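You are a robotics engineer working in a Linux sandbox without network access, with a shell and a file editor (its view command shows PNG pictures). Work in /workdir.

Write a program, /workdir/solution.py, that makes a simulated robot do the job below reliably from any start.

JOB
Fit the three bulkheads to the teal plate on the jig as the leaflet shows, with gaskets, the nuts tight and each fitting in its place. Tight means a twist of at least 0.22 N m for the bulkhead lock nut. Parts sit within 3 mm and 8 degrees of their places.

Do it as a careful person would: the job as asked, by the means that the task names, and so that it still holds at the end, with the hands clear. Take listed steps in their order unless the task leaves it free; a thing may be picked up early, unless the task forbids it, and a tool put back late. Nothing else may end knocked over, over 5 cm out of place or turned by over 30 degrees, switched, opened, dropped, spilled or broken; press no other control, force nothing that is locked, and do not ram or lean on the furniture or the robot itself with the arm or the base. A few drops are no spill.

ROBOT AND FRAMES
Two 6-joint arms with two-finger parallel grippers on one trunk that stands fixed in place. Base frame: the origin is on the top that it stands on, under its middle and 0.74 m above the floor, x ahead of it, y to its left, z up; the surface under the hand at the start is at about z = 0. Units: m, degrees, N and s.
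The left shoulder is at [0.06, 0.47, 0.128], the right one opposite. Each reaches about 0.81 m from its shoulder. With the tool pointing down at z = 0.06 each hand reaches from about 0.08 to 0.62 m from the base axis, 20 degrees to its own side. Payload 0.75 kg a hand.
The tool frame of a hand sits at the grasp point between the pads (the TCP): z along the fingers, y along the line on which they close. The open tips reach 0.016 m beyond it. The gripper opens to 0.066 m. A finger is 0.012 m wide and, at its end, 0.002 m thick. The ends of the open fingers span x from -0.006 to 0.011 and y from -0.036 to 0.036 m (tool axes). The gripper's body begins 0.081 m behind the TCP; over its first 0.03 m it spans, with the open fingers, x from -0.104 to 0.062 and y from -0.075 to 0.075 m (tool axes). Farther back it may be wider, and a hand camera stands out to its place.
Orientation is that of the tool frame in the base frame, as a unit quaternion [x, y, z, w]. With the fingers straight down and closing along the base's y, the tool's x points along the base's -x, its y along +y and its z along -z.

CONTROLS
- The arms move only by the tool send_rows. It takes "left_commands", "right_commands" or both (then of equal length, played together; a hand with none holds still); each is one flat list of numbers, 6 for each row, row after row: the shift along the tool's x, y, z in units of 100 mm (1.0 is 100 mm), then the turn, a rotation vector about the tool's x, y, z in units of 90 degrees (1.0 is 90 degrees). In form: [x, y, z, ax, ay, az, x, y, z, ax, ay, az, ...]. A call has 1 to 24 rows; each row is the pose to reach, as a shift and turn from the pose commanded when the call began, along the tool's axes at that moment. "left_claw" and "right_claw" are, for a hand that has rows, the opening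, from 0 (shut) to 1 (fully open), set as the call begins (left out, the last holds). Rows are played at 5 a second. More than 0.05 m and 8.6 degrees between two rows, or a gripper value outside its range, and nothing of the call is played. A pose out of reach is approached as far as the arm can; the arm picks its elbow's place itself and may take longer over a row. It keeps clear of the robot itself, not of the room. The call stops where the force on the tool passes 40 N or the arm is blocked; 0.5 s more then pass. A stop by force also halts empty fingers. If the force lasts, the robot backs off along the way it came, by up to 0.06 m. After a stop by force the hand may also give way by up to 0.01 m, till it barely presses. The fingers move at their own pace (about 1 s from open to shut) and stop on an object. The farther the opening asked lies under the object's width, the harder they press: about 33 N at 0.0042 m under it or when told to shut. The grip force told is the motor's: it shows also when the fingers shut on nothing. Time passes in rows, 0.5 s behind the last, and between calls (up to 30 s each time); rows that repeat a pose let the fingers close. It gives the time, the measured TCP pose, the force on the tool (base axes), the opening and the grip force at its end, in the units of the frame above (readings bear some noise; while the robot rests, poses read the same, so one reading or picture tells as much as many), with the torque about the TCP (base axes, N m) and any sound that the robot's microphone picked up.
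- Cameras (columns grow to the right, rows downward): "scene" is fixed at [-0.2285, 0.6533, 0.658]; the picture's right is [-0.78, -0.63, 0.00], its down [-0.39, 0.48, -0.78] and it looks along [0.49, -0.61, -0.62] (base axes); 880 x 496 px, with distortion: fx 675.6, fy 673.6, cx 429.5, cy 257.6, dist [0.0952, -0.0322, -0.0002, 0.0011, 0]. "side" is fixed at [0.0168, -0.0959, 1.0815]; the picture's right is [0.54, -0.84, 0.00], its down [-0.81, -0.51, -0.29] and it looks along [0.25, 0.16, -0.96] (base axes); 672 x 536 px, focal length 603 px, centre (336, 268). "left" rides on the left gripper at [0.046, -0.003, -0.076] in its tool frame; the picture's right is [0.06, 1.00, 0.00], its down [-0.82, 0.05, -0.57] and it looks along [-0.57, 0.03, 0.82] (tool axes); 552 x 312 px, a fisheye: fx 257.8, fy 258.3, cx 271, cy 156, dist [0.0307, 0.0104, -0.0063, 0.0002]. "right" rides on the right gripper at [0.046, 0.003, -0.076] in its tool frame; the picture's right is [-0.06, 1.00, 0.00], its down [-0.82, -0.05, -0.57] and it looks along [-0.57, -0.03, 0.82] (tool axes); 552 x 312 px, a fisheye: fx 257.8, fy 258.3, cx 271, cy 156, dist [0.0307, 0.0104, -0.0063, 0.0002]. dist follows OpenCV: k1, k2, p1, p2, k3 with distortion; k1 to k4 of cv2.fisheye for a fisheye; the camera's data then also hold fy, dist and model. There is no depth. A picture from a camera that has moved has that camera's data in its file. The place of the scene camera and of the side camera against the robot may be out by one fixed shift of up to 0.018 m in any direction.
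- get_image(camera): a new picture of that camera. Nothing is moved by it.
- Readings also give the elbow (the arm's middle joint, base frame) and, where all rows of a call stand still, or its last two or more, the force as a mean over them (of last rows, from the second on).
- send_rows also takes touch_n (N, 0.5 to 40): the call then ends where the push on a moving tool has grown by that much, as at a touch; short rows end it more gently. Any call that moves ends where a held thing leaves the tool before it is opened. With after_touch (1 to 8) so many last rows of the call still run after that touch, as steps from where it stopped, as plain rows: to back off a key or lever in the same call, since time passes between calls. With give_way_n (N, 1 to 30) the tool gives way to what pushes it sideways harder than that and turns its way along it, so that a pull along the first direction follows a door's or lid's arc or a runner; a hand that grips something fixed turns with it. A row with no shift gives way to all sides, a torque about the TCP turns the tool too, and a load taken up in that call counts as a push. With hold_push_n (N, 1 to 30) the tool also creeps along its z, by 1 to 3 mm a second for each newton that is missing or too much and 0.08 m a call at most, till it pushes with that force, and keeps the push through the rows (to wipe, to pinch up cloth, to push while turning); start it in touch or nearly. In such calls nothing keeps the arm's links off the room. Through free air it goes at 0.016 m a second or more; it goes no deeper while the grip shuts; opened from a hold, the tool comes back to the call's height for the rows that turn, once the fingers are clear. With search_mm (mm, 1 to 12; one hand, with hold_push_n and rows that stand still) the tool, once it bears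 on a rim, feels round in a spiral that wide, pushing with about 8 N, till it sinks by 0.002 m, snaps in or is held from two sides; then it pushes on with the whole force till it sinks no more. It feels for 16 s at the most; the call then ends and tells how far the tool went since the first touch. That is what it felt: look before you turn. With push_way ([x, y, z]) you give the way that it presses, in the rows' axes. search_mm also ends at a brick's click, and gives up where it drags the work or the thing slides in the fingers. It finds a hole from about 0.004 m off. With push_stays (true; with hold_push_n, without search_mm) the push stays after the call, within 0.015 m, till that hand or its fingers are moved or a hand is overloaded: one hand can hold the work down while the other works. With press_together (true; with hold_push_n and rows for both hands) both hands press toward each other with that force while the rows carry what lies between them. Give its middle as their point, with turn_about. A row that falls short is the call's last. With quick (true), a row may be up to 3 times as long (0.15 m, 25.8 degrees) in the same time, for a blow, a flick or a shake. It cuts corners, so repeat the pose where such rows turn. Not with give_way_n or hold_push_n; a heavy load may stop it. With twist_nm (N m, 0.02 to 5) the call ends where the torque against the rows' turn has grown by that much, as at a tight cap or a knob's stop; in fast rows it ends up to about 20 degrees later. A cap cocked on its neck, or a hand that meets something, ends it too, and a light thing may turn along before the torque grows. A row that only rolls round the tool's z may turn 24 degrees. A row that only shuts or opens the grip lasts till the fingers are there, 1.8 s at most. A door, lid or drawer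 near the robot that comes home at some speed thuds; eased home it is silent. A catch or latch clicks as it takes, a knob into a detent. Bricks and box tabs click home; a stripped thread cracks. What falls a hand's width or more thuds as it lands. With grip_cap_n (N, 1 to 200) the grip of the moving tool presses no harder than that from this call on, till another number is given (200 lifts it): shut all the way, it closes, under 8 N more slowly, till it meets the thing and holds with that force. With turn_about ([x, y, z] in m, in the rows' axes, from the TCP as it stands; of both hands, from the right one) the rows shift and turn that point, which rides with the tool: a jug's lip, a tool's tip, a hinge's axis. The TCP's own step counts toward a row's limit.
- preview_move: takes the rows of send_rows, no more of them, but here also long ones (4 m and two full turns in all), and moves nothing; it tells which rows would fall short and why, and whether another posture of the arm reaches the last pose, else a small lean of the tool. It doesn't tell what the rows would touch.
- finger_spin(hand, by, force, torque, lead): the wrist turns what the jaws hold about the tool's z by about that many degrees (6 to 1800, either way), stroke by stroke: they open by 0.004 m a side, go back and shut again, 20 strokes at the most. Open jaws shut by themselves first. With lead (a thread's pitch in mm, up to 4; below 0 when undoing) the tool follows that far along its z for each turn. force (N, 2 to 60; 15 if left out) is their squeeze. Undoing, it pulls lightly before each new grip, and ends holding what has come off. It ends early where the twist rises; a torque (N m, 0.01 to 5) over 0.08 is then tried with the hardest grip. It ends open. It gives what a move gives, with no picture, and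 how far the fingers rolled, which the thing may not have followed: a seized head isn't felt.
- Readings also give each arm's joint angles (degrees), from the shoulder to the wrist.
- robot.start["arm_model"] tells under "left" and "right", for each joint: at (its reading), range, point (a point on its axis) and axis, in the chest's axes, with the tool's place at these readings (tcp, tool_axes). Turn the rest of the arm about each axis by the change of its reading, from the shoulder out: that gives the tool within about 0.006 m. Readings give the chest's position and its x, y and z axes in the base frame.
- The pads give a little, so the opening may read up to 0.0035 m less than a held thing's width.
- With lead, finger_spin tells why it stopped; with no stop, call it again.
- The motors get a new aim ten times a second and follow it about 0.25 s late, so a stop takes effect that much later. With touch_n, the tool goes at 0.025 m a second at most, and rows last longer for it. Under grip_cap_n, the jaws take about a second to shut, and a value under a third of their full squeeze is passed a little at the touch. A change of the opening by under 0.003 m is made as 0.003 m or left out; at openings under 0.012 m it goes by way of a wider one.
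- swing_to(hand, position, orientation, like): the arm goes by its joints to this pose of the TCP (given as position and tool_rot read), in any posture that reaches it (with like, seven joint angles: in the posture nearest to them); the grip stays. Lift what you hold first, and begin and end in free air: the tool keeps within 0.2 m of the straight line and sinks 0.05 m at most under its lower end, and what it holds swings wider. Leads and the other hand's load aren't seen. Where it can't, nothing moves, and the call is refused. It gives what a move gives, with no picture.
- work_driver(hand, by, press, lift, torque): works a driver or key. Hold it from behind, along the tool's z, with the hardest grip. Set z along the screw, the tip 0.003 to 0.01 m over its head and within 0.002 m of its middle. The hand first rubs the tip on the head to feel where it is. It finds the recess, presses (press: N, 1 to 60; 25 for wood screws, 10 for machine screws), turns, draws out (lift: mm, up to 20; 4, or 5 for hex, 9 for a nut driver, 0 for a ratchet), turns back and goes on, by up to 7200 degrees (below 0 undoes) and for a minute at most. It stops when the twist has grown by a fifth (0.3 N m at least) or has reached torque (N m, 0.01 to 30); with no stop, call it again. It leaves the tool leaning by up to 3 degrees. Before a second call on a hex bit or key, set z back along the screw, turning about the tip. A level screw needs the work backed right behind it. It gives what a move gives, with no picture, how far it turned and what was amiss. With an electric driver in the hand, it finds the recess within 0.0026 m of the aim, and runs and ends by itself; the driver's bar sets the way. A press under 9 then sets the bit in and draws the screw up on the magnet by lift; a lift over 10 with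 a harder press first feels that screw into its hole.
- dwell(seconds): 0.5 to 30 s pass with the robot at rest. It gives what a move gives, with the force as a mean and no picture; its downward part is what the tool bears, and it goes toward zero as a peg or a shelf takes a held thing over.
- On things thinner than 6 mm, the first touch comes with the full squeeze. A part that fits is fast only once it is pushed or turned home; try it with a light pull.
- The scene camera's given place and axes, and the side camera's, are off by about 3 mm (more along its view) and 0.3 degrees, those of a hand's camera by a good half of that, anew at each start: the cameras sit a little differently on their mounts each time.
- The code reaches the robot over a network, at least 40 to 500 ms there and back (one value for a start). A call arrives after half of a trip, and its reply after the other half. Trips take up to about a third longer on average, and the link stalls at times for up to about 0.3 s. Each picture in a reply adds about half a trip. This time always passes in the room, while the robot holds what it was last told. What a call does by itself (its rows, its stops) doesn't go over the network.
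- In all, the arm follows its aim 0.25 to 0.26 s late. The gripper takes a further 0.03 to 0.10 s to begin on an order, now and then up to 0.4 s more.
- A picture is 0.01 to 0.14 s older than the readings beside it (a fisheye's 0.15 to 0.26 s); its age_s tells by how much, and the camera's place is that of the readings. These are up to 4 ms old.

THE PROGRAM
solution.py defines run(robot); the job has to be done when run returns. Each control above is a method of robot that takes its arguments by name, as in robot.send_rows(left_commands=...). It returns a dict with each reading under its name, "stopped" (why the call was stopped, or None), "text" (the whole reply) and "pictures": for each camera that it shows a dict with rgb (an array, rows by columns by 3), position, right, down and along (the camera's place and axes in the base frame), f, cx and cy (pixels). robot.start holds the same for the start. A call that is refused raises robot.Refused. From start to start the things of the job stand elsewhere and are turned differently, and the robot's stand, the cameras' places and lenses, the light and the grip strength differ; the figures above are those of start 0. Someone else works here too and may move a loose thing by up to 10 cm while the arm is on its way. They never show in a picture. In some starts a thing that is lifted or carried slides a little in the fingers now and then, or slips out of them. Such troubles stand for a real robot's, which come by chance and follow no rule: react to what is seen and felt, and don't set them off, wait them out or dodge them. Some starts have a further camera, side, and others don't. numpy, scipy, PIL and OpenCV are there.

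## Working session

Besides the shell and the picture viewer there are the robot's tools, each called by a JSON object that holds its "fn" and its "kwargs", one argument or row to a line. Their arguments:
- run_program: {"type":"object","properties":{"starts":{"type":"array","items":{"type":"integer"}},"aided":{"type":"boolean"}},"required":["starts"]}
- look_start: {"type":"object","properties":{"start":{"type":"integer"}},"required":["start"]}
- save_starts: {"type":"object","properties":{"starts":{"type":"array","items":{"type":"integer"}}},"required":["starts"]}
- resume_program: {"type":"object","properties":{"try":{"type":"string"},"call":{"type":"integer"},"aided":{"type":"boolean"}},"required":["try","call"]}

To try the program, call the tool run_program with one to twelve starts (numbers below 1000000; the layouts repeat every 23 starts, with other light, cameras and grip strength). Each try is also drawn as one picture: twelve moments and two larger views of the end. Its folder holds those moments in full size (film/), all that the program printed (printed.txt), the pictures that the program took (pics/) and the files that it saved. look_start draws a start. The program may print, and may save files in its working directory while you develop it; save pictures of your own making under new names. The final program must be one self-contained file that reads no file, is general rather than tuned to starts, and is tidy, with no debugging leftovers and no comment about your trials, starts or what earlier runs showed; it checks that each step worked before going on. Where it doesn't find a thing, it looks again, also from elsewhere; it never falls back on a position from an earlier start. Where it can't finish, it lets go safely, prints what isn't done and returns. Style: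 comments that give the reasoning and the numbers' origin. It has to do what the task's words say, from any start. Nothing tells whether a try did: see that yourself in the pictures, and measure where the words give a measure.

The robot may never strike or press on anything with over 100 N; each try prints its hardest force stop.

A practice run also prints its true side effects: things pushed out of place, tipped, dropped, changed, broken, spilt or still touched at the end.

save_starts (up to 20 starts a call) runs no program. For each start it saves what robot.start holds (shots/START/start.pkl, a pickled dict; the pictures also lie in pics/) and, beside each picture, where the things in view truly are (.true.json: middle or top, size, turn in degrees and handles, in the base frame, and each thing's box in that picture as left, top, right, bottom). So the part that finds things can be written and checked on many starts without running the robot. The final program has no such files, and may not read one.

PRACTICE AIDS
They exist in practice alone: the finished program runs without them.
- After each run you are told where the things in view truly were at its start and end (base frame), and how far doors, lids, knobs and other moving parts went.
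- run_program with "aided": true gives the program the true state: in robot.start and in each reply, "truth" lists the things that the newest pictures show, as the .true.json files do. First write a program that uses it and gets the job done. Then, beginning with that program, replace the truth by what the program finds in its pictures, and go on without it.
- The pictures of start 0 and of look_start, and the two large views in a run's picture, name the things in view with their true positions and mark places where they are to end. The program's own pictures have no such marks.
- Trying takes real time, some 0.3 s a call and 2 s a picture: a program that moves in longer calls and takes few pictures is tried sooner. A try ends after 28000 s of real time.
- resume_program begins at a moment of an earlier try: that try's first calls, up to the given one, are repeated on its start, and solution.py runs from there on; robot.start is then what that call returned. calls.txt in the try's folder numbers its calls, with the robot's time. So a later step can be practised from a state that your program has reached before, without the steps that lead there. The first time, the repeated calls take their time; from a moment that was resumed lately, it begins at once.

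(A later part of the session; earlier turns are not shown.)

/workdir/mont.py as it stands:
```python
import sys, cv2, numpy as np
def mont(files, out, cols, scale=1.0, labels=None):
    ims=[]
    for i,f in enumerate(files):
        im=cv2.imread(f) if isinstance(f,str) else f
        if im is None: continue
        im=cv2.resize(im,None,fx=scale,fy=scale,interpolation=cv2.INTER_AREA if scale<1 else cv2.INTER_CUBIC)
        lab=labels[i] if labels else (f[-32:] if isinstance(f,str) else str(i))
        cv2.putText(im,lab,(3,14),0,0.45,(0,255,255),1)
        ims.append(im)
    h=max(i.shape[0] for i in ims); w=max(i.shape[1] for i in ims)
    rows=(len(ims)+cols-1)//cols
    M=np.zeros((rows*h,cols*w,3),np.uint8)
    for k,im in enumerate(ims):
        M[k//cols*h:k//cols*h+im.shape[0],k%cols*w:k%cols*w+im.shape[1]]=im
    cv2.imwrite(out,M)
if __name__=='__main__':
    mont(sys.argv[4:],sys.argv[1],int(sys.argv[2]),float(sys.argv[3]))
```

View /workdir/v/a.png

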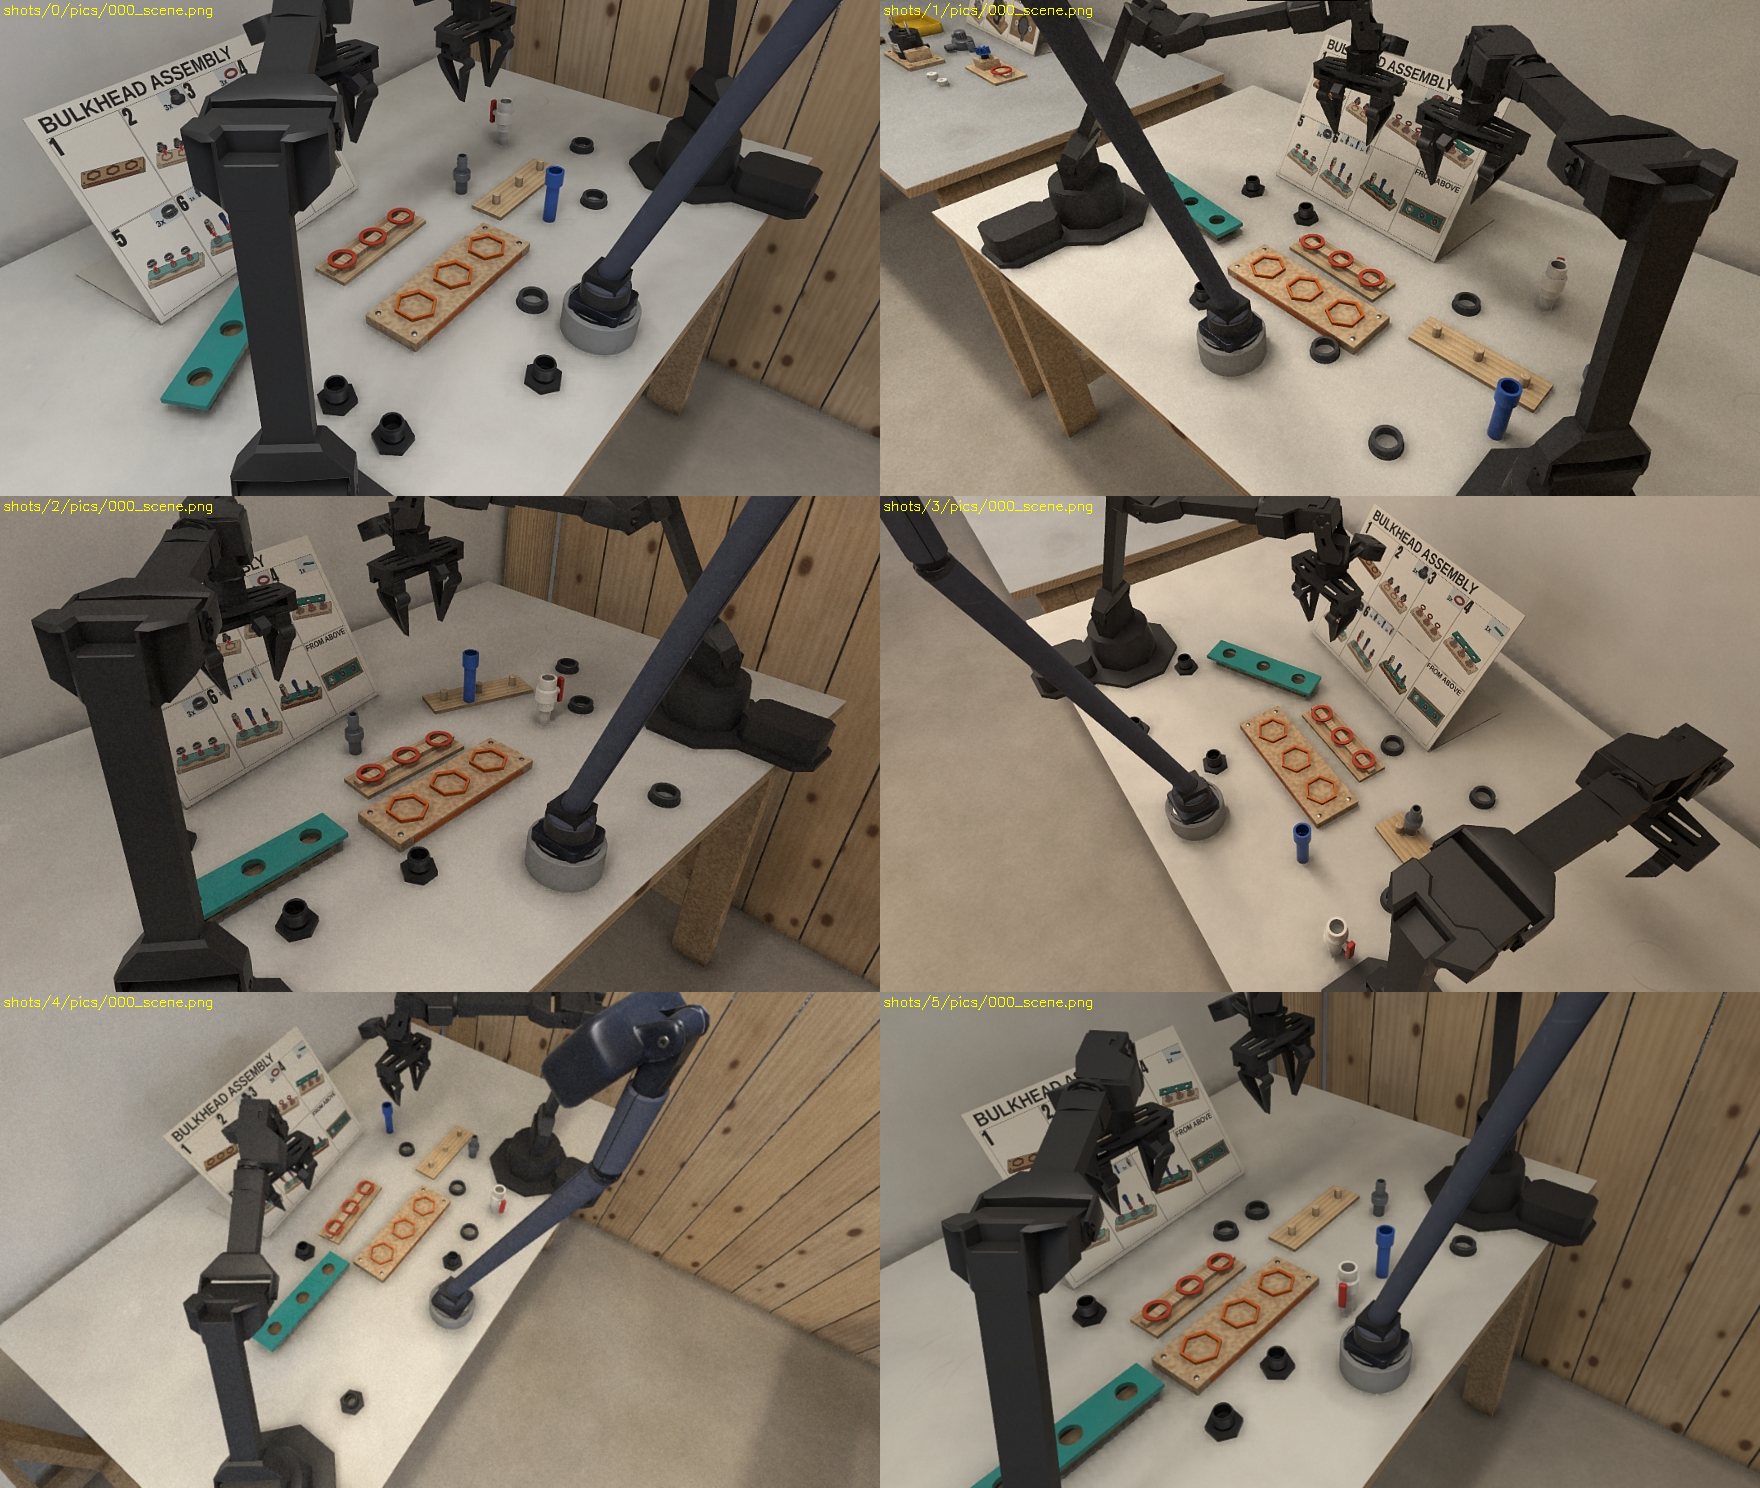

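View /workdir/v/b.png

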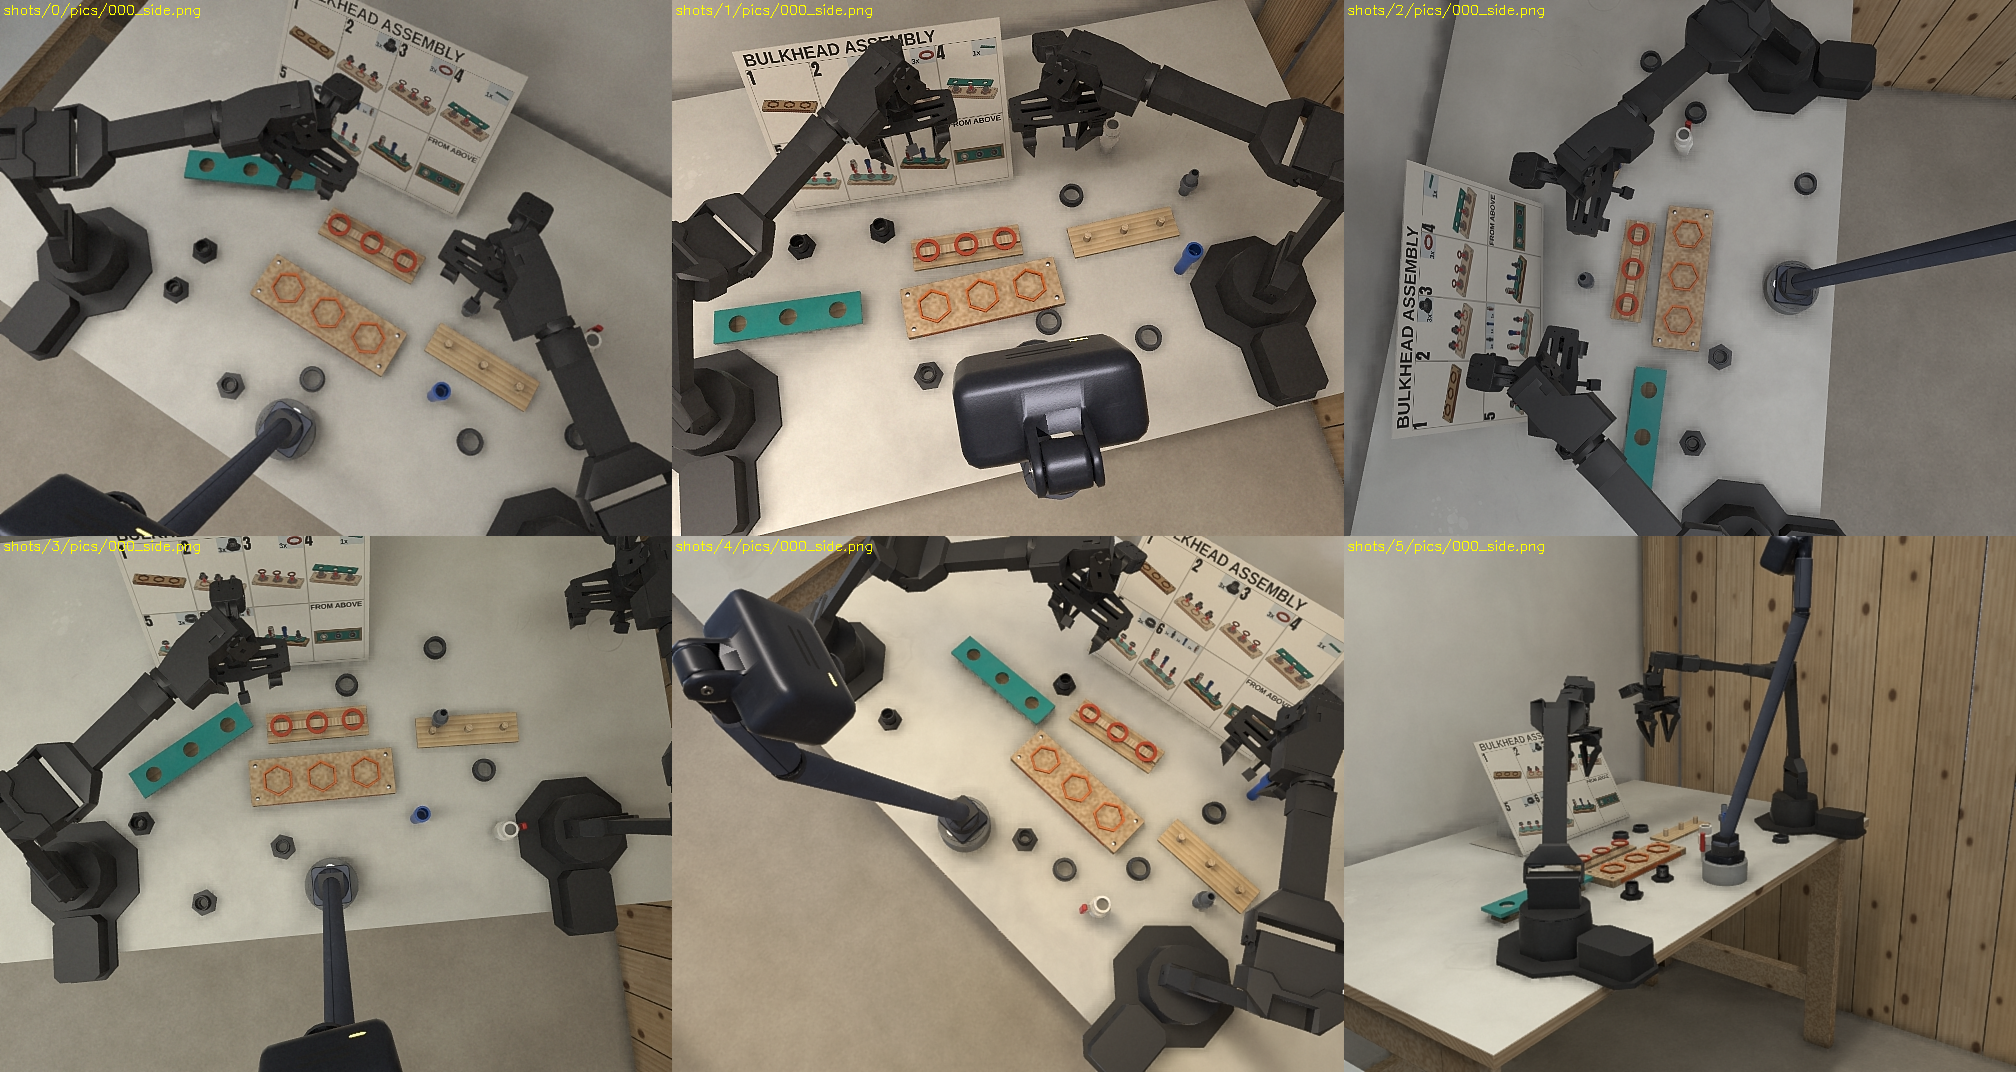

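```bash
cd /workdir; cat > lay.py <<'E'
import json,glob,pickle,numpy as np
def things(s):
    T={}
    for f in glob.glob(f'shots/{s}/pics/*.true.json'):
        for t in json.load(open(f))['things']:
            T[(t['name'],tuple(t['centre']))]=t
    return sorted(T.values(),key=lambda t:(t['name'],-t['centre'][1]))
if __name__=='__main__':
  for s in range(26):
    d=pickle.load(open(f'shots/{s}/start.pkl','rb'))
    print('START',s,d['left_position'],d['right_position'],d['chest position'],'scene',d['pictures']['scene']['position'],d['pictures']['scene']['rgb'].shape,'side',d['pictures'].get('side',{}).get('position'), d['pictures']['left']['rgb'].shape,d['pictures']['left']['f'])
    print('   ',' | '.join(f"{t['name'].replace('bulkhead ','')[:8]} {t['centre'][0]:.3f},{t['centre'][1]:.3f},{t['yaw']:.0f}" for t in things(s) if t['name']!='bulkhead gasket' and t['name']!='plate rest'))
  S={}
  for s in range(40):
    for t in things(s): S.setdefault(t['name'],set()).add((tuple(t['size']),tuple(t['foot_top_z']),t['tilt']))
  for k,v in S.items(): print(k,v)
E
python3 lay.py
```

```text
START 0 [0.3184, 0.1559, 0.2505] [0.3214, -0.1493, 0.2171] [0.0001, -0.0001, 0.128] scene [-0.2285  0.6533  0.658 ] (496, 880, 3) side [ 0.0168 -0.0959  1.0815] (312, 552, 3) 257.8
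    lock nut 0.096,0.011,-59 | lock nut 0.151,-0.275,119 | lock nut 0.259,-0.427,154 | plate 0.364,0.324,-64 | drain va 0.399,-0.355,83 | fitting  0.275,-0.230,-90 | gasket b 0.364,0.053,-88 | overflow 0.184,-0.183,125 | return b 0.349,-0.161,-87 | small bu 0.187,0.310,-119 | small bu 0.098,0.310,-115 | small bu 0.010,0.125,-156
START 1 [0.3486, 0.0641, 0.2159] [0.3151, -0.1626, 0.2178] [0.0001, -0.0001, 0.128] scene [-0.3919 -0.5017  0.6845] (496, 880, 3) side [-0.1742  0.0284  1.0277] (312, 552, 3) 257.8
    leaflet 0.487,0.096,-94 | lock nut 0.090,-0.104,158 | lock nut 0.319,-0.207,-73 | lock nut 0.023,-0.265,172 | plate 0.193,0.333,-95 | drain va 0.410,-0.297,104 | fitting  0.225,-0.280,-90 | gasket b 0.260,0.008,-94 | overflow 0.132,-0.359,140 | return b 0.281,-0.418,-34 | small bu 0.329,0.301,3 | small bu 0.328,0.153,-93 | small bu 0.044,0.118,116
START 2 [0.361, 0.2112, 0.2172] [0.3467, -0.073, 0.215] [0.0, 0.0001, 0.1283] scene [-0.3509  0.5707  0.6351] (496, 880, 3) side [0.1871 0.1707 1.1025] (312, 552, 3) 257.8
    leaflet 0.569,0.105,-81 | lock nut -0.017,-0.220,19 | lock nut 0.221,-0.348,33 | lock nut 0.328,-0.452,159 | plate 0.250,0.306,-91 | drain va 0.236,-0.269,-11 | gasket b 0.308,-0.004,-92 | overflow 0.369,-0.214,-174 | return b 0.392,0.031,-55 | small bu 0.385,0.342,-12 | small bu 0.156,0.309,153 | small bu 0.121,0.145,-59
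START 3 [0.3378, 0.1059, 0.2158] [0.3955, -0.4697, 0.2112] [0.0001, -0.0002, 0.1281] scene [-0.1238 -0.5704  0.8913] (496, 880, 3) side [ 0.034  -0.0132  1.1003] (312, 552, 3) 257.8
    leaflet 0.537,0.094,-91 | lock nut 0.390,-0.066,172 | lock nut 0.450,-0.250,95 | lock nut 0.194,-0.318,34 | plate 0.282,0.247,-61 | drain va 0.071,-0.336,8 | gasket b 0.315,0.000,-90 | overflow 0.111,-0.174,-176 | return b 0.295,-0.235,101 | small bu 0.150,0.357,1 | small bu -0.012,0.245,-103 | small bu 0.080,0.087,40
START 4 [0.3504, 0.0534, 0.2155] [0.3476, -0.314, 0.2181] [-0.0002, -0.0, 0.128] scene [-0.1904  0.3526  0.9254] (496, 880, 3) side [-0.1568 -0.2725  1.0214] (312, 552, 3) 257.8
    lock nut 0.076,-0.194,112 | lock nut 0.177,-0.292,-51 | lock nut 0.367,-0.324,-148 | plate 0.276,0.177,-89 | drain va 0.052,-0.283,-127 | fitting  0.275,-0.380,-90 | gasket b 0.358,-0.076,-83 | overflow 0.450,-0.355,-61 | return b 0.206,-0.412,-66 | small bu 0.049,0.281,172 | small bu 0.368,0.081,155 | small bu 0.064,-0.100,-75
START 5 [0.3402, 0.0998, 0.2168] [0.3065, -0.1776, 0.2591] [0.0, -0.0001, 0.128] scene [-0.3013  0.5596  0.7486] (496, 880, 3) side [-0.7835  1.3316  0.5868] (312, 552, 3) 257.8
    leaflet 0.568,-0.052,-89 | lock nut 0.376,-0.099,-45 | lock nut 0.371,-0.178,56 | lock nut 0.020,-0.311,-164 | plate 0.232,0.338,-92 | drain va 0.093,-0.062,-159 | fitting  0.275,-0.230,-90 | gasket b 0.315,0.050,-90 | overflow 0.094,-0.170,-89 | return b 0.190,-0.310,146 | small bu 0.102,0.203,22 | small bu 0.405,0.177,-34 | small bu 0.108,0.086,4
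START 6 [0.3502, 0.0547, 0.2155] [0.3407, -0.3676, 0.3102] [0.0, 0.0001, 0.128] scene [-0.3961 -0.6749  0.6351] (496, 880, 3) side [-6.6100e-02 -1.0000e-03  1.0791e+00] (312, 552, 3) 257.8
    leaflet 0.584,-0.074,-101 | lock nut 0.077,-0.257,-150 | lock nut 0.165,-0.291,146 | lock nut 0.261,-0.563,-20 | plate 0.219,0.215,-100 | drain va 0.296,-0.248,27 | gasket b 0.315,-0.100,-90 | overflow 0.396,-0.015,69 | return b 0.365,-0.278,-116 | small bu 0.019,0.271,138 | small bu 0.378,0.064,-37 | small bu 0.096,0.033,97
START 7 [0.3969, 0.4707, 0.2897] [0.2947, -0.3535, 0.2941] [0.0001, -0.0002, 0.1281] scene [-0.1854  0.8019  1.1594] (496, 880, 3) side [-0.1648 -0.1082  1.504 ] (312, 552, 3) 257.8
    leaflet 0.585,-0.103,-94 | lock nut 0.127,-0.268,-9 | lock nut 0.354,-0.412,-82 | lock nut 0.359,-0.600,174 | plate 0.299,0.117,-79 | drain va 0.274,-0.501,151 | fitting  0.250,-0.410,-74 | gasket b 0.316,-0.144,-96 | overflow 0.130,-0.103,131 | return b 0.241,-0.368,-154 | small bu 0.104,0.243,-87 | small bu 0.064,0.138,-46 | small bu 0.432,-0.035,-8
START 8 [0.2739, 0.2259, 0.3042] [0.2881, -0.0365, 0.2664] [-0.0, -0.0, 0.1279] scene [-0.4618  0.5582  0.6424] (496, 880, 3) side [-0.0299  0.2004  1.1071] (312, 552, 3) 257.8
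    leaflet 0.590,0.002,-88 | lock nut 0.010,-0.113,158 | lock nut 0.108,-0.134,140 | lock nut 0.322,-0.464,-73 | plate 0.281,0.331,-90 | drain va 0.348,-0.231,26 | gasket b 0.318,-0.010,-81 | overflow 0.162,-0.307,-135 | return b 0.416,0.067,-19 | small bu 0.090,0.330,-138 | small bu -0.003,0.217,82 | small bu 0.364,0.208,-170
START 9 [0.2892, 0.2058, 0.2978] [0.3529, -0.0371, 0.2171] [-0.0, 0.0001, 0.1279] scene [-0.3149 -0.5292  0.801 ] (496, 880, 3) side [0.0085 0.3339 1.1146] (312, 552, 3) 257.8
    leaflet 0.591,0.088,-87 | lock nut 0.377,-0.169,-66 | lock nut 0.110,-0.220,27 | lock nut 0.355,-0.366,-24 | plate 0.253,0.404,-80 | drain va 0.152,-0.294,-89 | fitting  0.271,-0.226,-89 | gasket b 0.312,0.007,-89 | overflow 0.250,-0.218,-163 | return b 0.411,-0.045,-170 | small bu 0.059,0.301,163 | small bu 0.316,0.222,-129 | small bu 0.021,0.133,147
START 10 [0.3368, 0.1097, 0.2656] [0.3507, -0.2284, 0.2176] [-0.0002, 0.0001, 0.1279] scene [-0.3285 -0.5645  0.6887] (496, 880, 3) side [-0.1472  0.0843  1.0338] (312, 552, 3) 257.8
    leaflet 0.568,-0.075,-99 | lock nut 0.047,-0.163,174 | lock nut 0.152,-0.245,4 | lock nut 0.366,-0.270,-168 | plate 0.260,0.283,-84 | drain va 0.360,-0.365,177 | fitting  0.275,-0.330,-90 | gasket b 0.353,-0.020,-93 | overflow 0.363,-0.175,-86 | return b 0.036,-0.312,98 | small bu 0.108,0.299,-106 | small bu 0.490,0.204,-140 | small bu 0.056,0.186,102
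START 11 [0.3579, 0.2169, 0.2177] [0.3349, -0.1143, 0.2169] [0.0, 0.0001, 0.1279] scene [-0.2002 -0.6063  0.6107] (496, 880, 3) side [ 0.3162 -0.071   1.0584] (312, 552, 3) 257.8
    lock nut 0.025,-0.116,-160 | lock nut 0.431,-0.187,-167 | lock nut 0.172,-0.255,-110 | plate 0.300,0.329,-88 | drain va 0.386,-0.066,-162 | fitting  0.275,-0.206,-86 | gasket b 0.309,0.078,-93 | overflow 0.404,-0.320,7 | return b 0.260,-0.116,-13 | small bu 0.208,0.365,-84 | small bu 0.402,0.254,-87 | small bu 0.389,0.167,-177
START 12 [0.2903, -0.0018, 0.2151] [0.3676, -0.4095, 0.3016] [-0.0, 0.0001, 0.1279] scene [-0.5755  0.6833  1.365 ] (496, 880, 3) side [-0.0519 -0.0633  1.0522] (312, 552, 3) 257.8
    leaflet 0.563,-0.102,-93 | lock nut 0.096,-0.223,-23 | lock nut 0.347,-0.405,-100 | lock nut 0.154,-0.613,66 | plate 0.251,0.131,-89 | drain va 0.392,-0.219,8 | gasket b 0.315,-0.150,-90 | overflow 0.318,-0.290,-40 | return b 0.183,-0.367,98 | small bu 0.045,0.141,55 | small bu 0.373,-0.002,-15 | small bu 0.401,-0.107,-127
START 13 [0.2798, 0.2181, 0.3099] [0.3414, -0.0941, 0.2157] [0.0, -0.0, 0.1283] scene [-0.3106  0.6237  0.7722] (496, 880, 3) side [-0.0684  0.1188  1.1135] (312, 552, 3) 257.8
    leaflet 0.575,-0.045,-85 | lock nut 0.007,-0.131,-91 | lock nut 0.116,-0.298,-133 | lock nut 0.213,-0.441,112 | plate 0.230,0.356,-81 | drain va 0.299,-0.108,150 | fitting  0.301,-0.201,-95 | gasket b 0.308,0.051,-88 | overflow 0.133,-0.111,-133 | return b 0.406,-0.160,-119 | small bu 0.408,0.177,-90 | small bu -0.002,0.139,-94 | small bu 0.389,-0.073,-115
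START 14 [0.2957, 0.1958, 0.286] [0.2818, -0.069, 0.2164] [-0.0, 0.0001, 0.128] scene [-0.2626 -0.8598  1.4672] (496, 880, 3) side [-0.0363  0.0588  1.0726] (312, 552, 3) 257.8
    leaflet 0.564,-0.082,-84 | lock nut 0.124,0.034,-144 | lock nut 0.348,-0.222,-1 | lock nut 0.199,-0.242,4 | plate 0.318,0.379,-82 | drain va 0.335,-0.061,-74 | fitting  0.275,-0.230,-90 | gasket b 0.323,0.108,-89 | overflow 0.093,-0.277,-107 | return b 0.119,-0.167,-61 | small bu 0.225,0.315,155 | small bu 0.017,0.254,13 | small bu 0.439,0.228,127
START 15 [0.3224, 0.1465, 0.2173] [0.3112, -0.1691, 0.2559] [0.0001, -0.0001, 0.1281] scene [-0.443   0.7596  1.023 ] (496, 880, 3) side [-0.03   -0.1466  1.1292] (312, 552, 3) 257.8
    lock nut 0.414,-0.169,82 | lock nut 0.157,-0.347,-109 | lock nut 0.453,-0.438,-61 | plate 0.255,0.247,-89 | drain va 0.133,-0.184,-103 | fitting  0.299,-0.293,-103 | gasket b 0.308,-0.024,-93 | overflow 0.384,-0.273,-114 | return b 0.421,0.016,41 | small bu 0.110,0.226,-90 | small bu 0.482,0.185,123 | small bu 0.132,0.117,-174
START 16 [0.2901, 0.0085, 0.2159] [0.3555, -0.4782, 0.28] [0.0001, 0.0, 0.128] scene [-0.4309 -0.7538  1.1083] (496, 880, 3) side [-0.1484  0.0267  1.0446] (312, 552, 3) 257.8
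    leaflet 0.558,-0.069,-90 | lock nut 0.134,-0.015,-103 | lock nut 0.027,-0.238,146 | lock nut 0.247,-0.526,-18 | plate 0.313,0.214,-68 | drain va 0.368,-0.213,67 | gasket b 0.311,-0.056,-91 | overflow 0.075,-0.163,33 | return b 0.196,-0.408,-177 | small bu 0.083,0.306,94 | small bu 0.118,0.234,-104 | small bu 0.115,0.087,72
START 17 [0.2738, 0.2253, 0.3033] [0.3421, -0.0925, 0.2162] [-0.0001, 0.0, 0.128] scene [-0.2705 -0.4519  0.7634] (496, 880, 3) side [-0.0645  0.3523  1.3374] (312, 552, 3) 257.8
    leaflet 0.589,0.038,-97 | lock nut 0.127,-0.123,146 | lock nut 0.340,-0.176,65 | lock nut 0.145,-0.349,-38 | plate 0.292,0.302,-82 | drain va 0.078,-0.251,110 | fitting  0.240,-0.211,-85 | gasket b 0.304,0.026,-92 | overflow 0.246,-0.250,-106 | return b 0.391,0.061,6 | small bu 0.143,0.324,-105 | small bu 0.389,0.220,49 | small bu 0.094,0.129,-122
START 18 [0.3531, 0.037, 0.2165] [0.3098, -0.2819, 0.2812] [0.0002, 0.0001, 0.1281] scene [ 0.0105 -0.6144  0.9876] (496, 880, 3) side [-0.377  -0.0617  1.4268] (312, 552, 3) 257.8
    leaflet 0.558,-0.107,-89 | lock nut 0.184,-0.326,77 | lock nut 0.379,-0.436,-119 | lock nut 0.200,-0.453,92 | plate 0.263,0.288,-94 | drain va 0.349,-0.508,-90 | fitting  0.275,-0.330,-90 | gasket b 0.362,-0.056,-115 | overflow 0.067,-0.086,145 | return b 0.002,-0.180,-44 | small bu 0.176,0.264,73 | small bu 0.386,0.263,-180 | small bu 0.058,0.085,-164
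START 19 [0.3311, 0.2567, 0.2769] [0.3479, -0.0674, 0.2464] [-0.0, 0.0, 0.1278] scene [-0.0997 -0.4715  0.8501] (496, 880, 3) side [0.0163 0.1224 1.0632] (312, 552, 3) 257.8
    lock nut 0.421,-0.075,-101 | lock nut 0.058,-0.079,85 | lock nut 0.056,-0.317,-52 | plate 0.384,0.340,-80 | drain va 0.196,-0.274,-126 | fitting  0.275,-0.230,-90 | gasket b 0.353,0.079,-99 | overflow 0.283,-0.065,140 | return b 0.137,0.010,127 | small bu 0.213,0.399,76 | small bu 0.225,0.299,57 | small bu 0.102,0.127,-28
START 20 [0.396, 0.4695, 0.2044] [0.3547, -0.4025, 0.3169] [0.0, 0.0002, 0.1279] scene [0.0293 0.6038 0.8807] (496, 880, 3) side [0.0127 0.0531 1.1276] (312, 552, 3) 257.8
    lock nut 0.374,-0.204,159 | lock nut 0.382,-0.332,178 | lock nut 0.186,-0.534,9 | plate 0.315,0.229,-57 | drain va 0.154,-0.250,2 | fitting  0.275,-0.330,-90 | overflow 0.206,-0.270,175 | return b 0.334,-0.489,71 | small bu 0.174,0.330,-65 | small bu 0.390,-0.016,-114 | small bu 0.096,-0.060,-93
START 21 [0.3129, 0.2776, 0.2875] [0.2898, -0.0134, 0.2154] [-0.0002, -0.0002, 0.1279] scene [-0.3735 -0.3279  0.7518] (496, 880, 3) side [-0.1417  0.2478  1.0458] (312, 552, 3) 257.8
    lock nut 0.408,0.069,-109 | lock nut 0.115,-0.136,151 | lock nut 0.408,-0.241,-4 | plate 0.274,0.466,-87 | drain va 0.303,0.024,-68 | fitting  0.275,-0.130,-90 | gasket b 0.308,0.176,-88 | overflow 0.342,-0.078,81 | return b 0.173,-0.299,-50 | small bu 0.060,0.337,179 | small bu 0.365,0.327,0 | small bu 0.052,0.099,79
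START 22 [0.391, 0.2925, 0.2497] [0.3486, -0.0636, 0.2152] [-0.0001, 0.0002, 0.128] scene [-0.1804 -0.5306  0.746 ] (496, 880, 3) side [-0.7898  1.4516  1.5228] (312, 552, 3) 257.8
    leaflet 0.548,0.081,-85 | lock nut 0.032,-0.211,-142 | lock nut 0.352,-0.300,15 | lock nut 0.072,-0.319,-78 | plate 0.295,0.372,-90 | drain va 0.250,-0.252,31 | gasket b 0.301,0.118,-89 | overflow 0.088,0.001,179 | return b 0.381,0.011,-57 | small bu 0.186,0.380,-98 | small bu 0.178,0.300,-49 | small bu 0.026,0.174,-61
START 23 [0.3627, 0.2088, 0.217] [0.2728, -0.0987, 0.2655] [-0.0, -0.0001, 0.1281] scene [-0.3383  0.5109  0.7157] (496, 880, 3) side [0.28   0.2234 1.0761] (312, 552, 3) 257.8
    leaflet 0.577,0.162,-86 | lock nut 0.096,0.011,-59 | lock nut 0.151,-0.275,119 | lock nut 0.259,-0.427,154 | plate 0.364,0.324,-64 | drain va 0.399,-0.355,83 | gasket b 0.364,0.053,-88 | overflow 0.184,-0.183,125 | return b 0.349,-0.161,-87 | small bu 0.187,0.310,-119 | small bu 0.098,0.310,-115 | small bu 0.010,0.125,-156
START 24 [0.3393, 0.1039, 0.2164] [0.3779, -0.1801, 0.2175] [0.0, 0.0001, 0.128] scene [-0.2848 -0.57    0.7187] (496, 880, 3) side [-0.0941 -0.0058  1.0566] (312, 552, 3) 257.8
    leaflet 0.487,0.096,-94 | lock nut 0.090,-0.104,158 | lock nut 0.319,-0.207,-73 | lock nut 0.023,-0.265,172 | plate 0.193,0.333,-95 | drain va 0.410,-0.297,104 | fitting  0.225,-0.280,-90 | gasket b 0.260,0.008,-94 | overflow 0.132,-0.359,140 | return b 0.281,-0.418,-34 | small bu 0.329,0.301,3 | small bu 0.328,0.153,-93 | small bu 0.044,0.118,116
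START 25 [0.3062, 0.1784, 0.2659] [0.3343, -0.1168, 0.2156] [0.0, -0.0002, 0.128] scene [-0.2447  0.3603  0.905 ] (496, 880, 3) side [ 0.3218 -0.2272  1.4535] (312, 552, 3) 257.8
    lock nut -0.017,-0.220,19 | lock nut 0.221,-0.348,33 | lock nut 0.328,-0.452,159 | plate 0.250,0.306,-91 | drain va 0.236,-0.269,-11 | fitting  0.378,-0.248,-111 | gasket b 0.308,-0.004,-92 | overflow 0.370,-0.214,-174 | return b 0.392,0.032,-55 | small bu 0.385,0.342,-12 | small bu 0.156,0.309,153 | small bu 0.121,0.145,-59
bulkhead gasket {((0.044, 0.044, 0.004), (0.017, 0.021), 0)}
bulkhead lock nut {((0.046, 0.046, 0.015), (0.0, 0.015), 0)}
bulkhead plate {((0.25, 0.058, 0.008), (0.02, 0.028), 0)}
drain valve {((0.036, 0.052, 0.088), (0.0, 0.088), 0), ((0.036, 0.052, 0.088), (0.008, 0.096), 0), ((0.036, 0.052, 0.088), (0.0, 0.052), 90)}
fitting board {((0.2, 0.06, 0.028), (0.0, 0.028), 0)}
gasket board {((0.2, 0.06, 0.017), (0.0, 0.017), 0)}
overflow pipe {((0.029, 0.029, 0.095), (-0.008, 0.033), 88), ((0.029, 0.029, 0.095), (0.008, 0.103), 0), ((0.029, 0.029, 0.095), (0.0, 0.095), 0)}
plate rest {((0.22, 0.04, 0.02), (0.0, 0.02), 0)}
return barb {((0.03, 0.03, 0.073), (0.008, 0.081), 0), ((0.03, 0.03, 0.073), (0.0, 0.073), 0)}
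small bulkhead {((0.044, 0.051, 0.032), (0.0, 0.032), 0)}
bulkhead leaflet {((0.42, 0.193, 0.265), (0.0, 0.265), 0)}
```

{"fn": "look_start", "kwargs": {
  "start": 3
}}

```text
t: 0.0
left_position: [0.3378, 0.1059, 0.2158]
left_tool_rot: [0.001, 1.0, 0.006, -0.004]
left_contact_force: [0.0, 0.5, 0.3]
left_torque: [-0.06, 0.0, 0.01]
left_finger_gap: 0.066
left_finger_force: 0.0
left_joint angles: [52.7, 20.9, 0.0, 63.6, 0.0, 96.4, 52.5]
left_elbow: [0.1589, 0.3411, 0.3869]
right_position: [0.3955, -0.4697, 0.2112]
right_tool_rot: [0.001, 1.0, -0.001, -0.005]
right_contact_force: [0.0, -0.8, -0.5]
right_torque: [-0.02, -0.02, 0.05]
right_finger_gap: 0.066
right_finger_force: 0.0
right_joint angles: [0.1, -4.0, 0.0, 97.9, -0.1, 86.8, 0.1]
right_elbow: [0.098, -0.4701, 0.4311]
chest position: [0.0001, -0.0002, 0.1281]
chest axes: [[1.0, 0.0, 0.0], [0.0, 1.0, 0.0], [0.0, 0.0, 1.0]]
pictures: runs/003_start3/pics/000_scene.png, runs/003_start3/pics/000_right.png, runs/003_start3/pics/000_left.png, runs/003_start3/pics/000_side.png
```

```bash
cd /workdir; python3 -c "
from lay import *
for s in range(40):
    for t in things(s):
        if t['name'] in('drain valve','overflow pipe','return barb') and (t['tilt']>0 or t['foot_top_z'][0]>0): print(s,t)
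"; python3 - <<'E'
import cv2
from mont import mont
ims=[]
for s,c,b in [(3,'side',(110,0,380,135)),(4,'side',(420,0,672,220)),(2,'scene',(160,30,400,320)),(3,'scene',(430,0,660,260))]:
    im=cv2.imread(f'/workdir/shots/{s}/pics/000_{c}.png')[b[1]:b[3],b[0]:b[2]]
    ims.append(cv2.resize(im,None,fx=3.4,fy=3.4,interpolation=cv2.INTER_CUBIC))
mont(ims,'/workdir/v/a.png',2)
E
```

```text
2 {'name': 'overflow pipe', 'centre': [0.369, -0.214, 0.056], 'size': [0.029, 0.029, 0.095], 'yaw': -174.0, 'tilt': 0, 'foot_top_z': [0.008, 0.103], 'box': [-32, 71, 13, 112]}
3 {'name': 'return barb', 'centre': [0.295, -0.235, 0.045], 'size': [0.03, 0.03, 0.073], 'yaw': 101.0, 'tilt': 0, 'foot_top_z': [0.008, 0.081], 'box': [-22, -4, 33, 49]}
7 {'name': 'drain valve', 'centre': [0.274, -0.501, 0.052], 'size': [0.036, 0.052, 0.088], 'yaw': 151.0, 'tilt': 0, 'foot_top_z': [0.008, 0.096]}
7 {'name': 'return barb', 'centre': [0.241, -0.368, 0.045], 'size': [0.03, 0.03, 0.073], 'yaw': -154.0, 'tilt': 0, 'foot_top_z': [0.008, 0.081]}
9 {'name': 'drain valve', 'centre': [0.152, -0.294, 0.026], 'size': [0.036, 0.052, 0.088], 'yaw': -89.0, 'tilt': 90, 'foot_top_z': [0.0, 0.052]}
9 {'name': 'overflow pipe', 'centre': [0.25, -0.218, 0.056], 'size': [0.029, 0.029, 0.095], 'yaw': -163.0, 'tilt': 0, 'foot_top_z': [0.008, 0.103], 'box': [-24, 11, 31, 58]}
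11 {'name': 'return barb', 'centre': [0.26, -0.116, 0.045], 'size': [0.03, 0.03, 0.073], 'yaw': -13.0, 'tilt': 0, 'foot_top_z': [0.008, 0.081], 'box': [-14, -40, 45, 20]}
13 {'name': 'drain valve', 'centre': [0.299, -0.108, 0.052], 'size': [0.036, 0.052, 0.088], 'yaw': 150.0, 'tilt': 0, 'foot_top_z': [0.008, 0.096], 'box': [39, 54, 88, 92]}
15 {'name': 'overflow pipe', 'centre': [0.384, -0.273, 0.012], 'size': [0.029, 0.029, 0.095], 'yaw': -114.0, 'tilt': 88, 'foot_top_z': [-0.008, 0.033], 'box': [10, 89, 33, 141]}
17 {'name': 'overflow pipe', 'centre': [0.246, -0.25, 0.056], 'size': [0.029, 0.029, 0.095], 'yaw': -106.0, 'tilt': 0, 'foot_top_z': [0.008, 0.103], 'box': [-27, 33, 21, 73]}
22 {'name': 'drain valve', 'centre': [0.25, -0.252, 0.052], 'size': [0.036, 0.052, 0.088], 'yaw': 31.0, 'tilt': 0, 'foot_top_z': [0.008, 0.096]}
25 {'name': 'overflow pipe', 'centre': [0.37, -0.214, 0.056], 'size': [0.029, 0.029, 0.095], 'yaw': -174.0, 'tilt': 0, 'foot_top_z': [0.008, 0.103], 'box': [4, 93, 53, 133]}
26 {'name': 'return barb', 'centre': [0.295, -0.235, 0.045], 'size': [0.03, 0.03, 0.073], 'yaw': 101.0, 'tilt': 0, 'foot_top_z': [0.008, 0.081], 'box': [-12, -9, 48, 43]}
30 {'name': 'drain valve', 'centre': [0.274, -0.501, 0.052], 'size': [0.036, 0.052, 0.088], 'yaw': 151.0, 'tilt': 0, 'foot_top_z': [0.008, 0.096]}
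30 {'name': 'return barb', 'centre': [0.241, -0.368, 0.045], 'size': [0.03, 0.03, 0.073], 'yaw': -154.0, 'tilt': 0, 'foot_top_z': [0.008, 0.081]}
32 {'name': 'drain valve', 'centre': [0.152, -0.294, 0.026], 'size': [0.036, 0.052, 0.088], 'yaw': -89.0, 'tilt': 90, 'foot_top_z': [0.0, 0.052]}
32 {'name': 'overflow pipe', 'centre': [0.25, -0.218, 0.056], 'size': [0.029, 0.029, 0.095], 'yaw': -163.0, 'tilt': 0, 'foot_top_z': [0.008, 0.103], 'box': [-15, -1, 2, 23]}
34 {'name': 'return barb', 'centre': [0.26, -0.116, 0.045], 'size': [0.03, 0.03, 0.073], 'yaw': -13.0, 'tilt': 0, 'foot_top_z': [0.008, 0.081], 'box': [-13, -47, 50, 16]}
36 {'name': 'drain valve', 'centre': [0.299, -0.108, 0.052], 'size': [0.036, 0.052, 0.088], 'yaw': 150.0, 'tilt': 0, 'foot_top_z': [0.008, 0.096], 'box': [-12, 37, 46, 84]}
38 {'name': 'overflow pipe', 'centre': [0.384, -0.273, 0.012], 'size': [0.029, 0.029, 0.095], 'yaw': -114.0, 'tilt': 88, 'foot_top_z': [-0.008, 0.033], 'box': [17, 76, 42, 137]}
```

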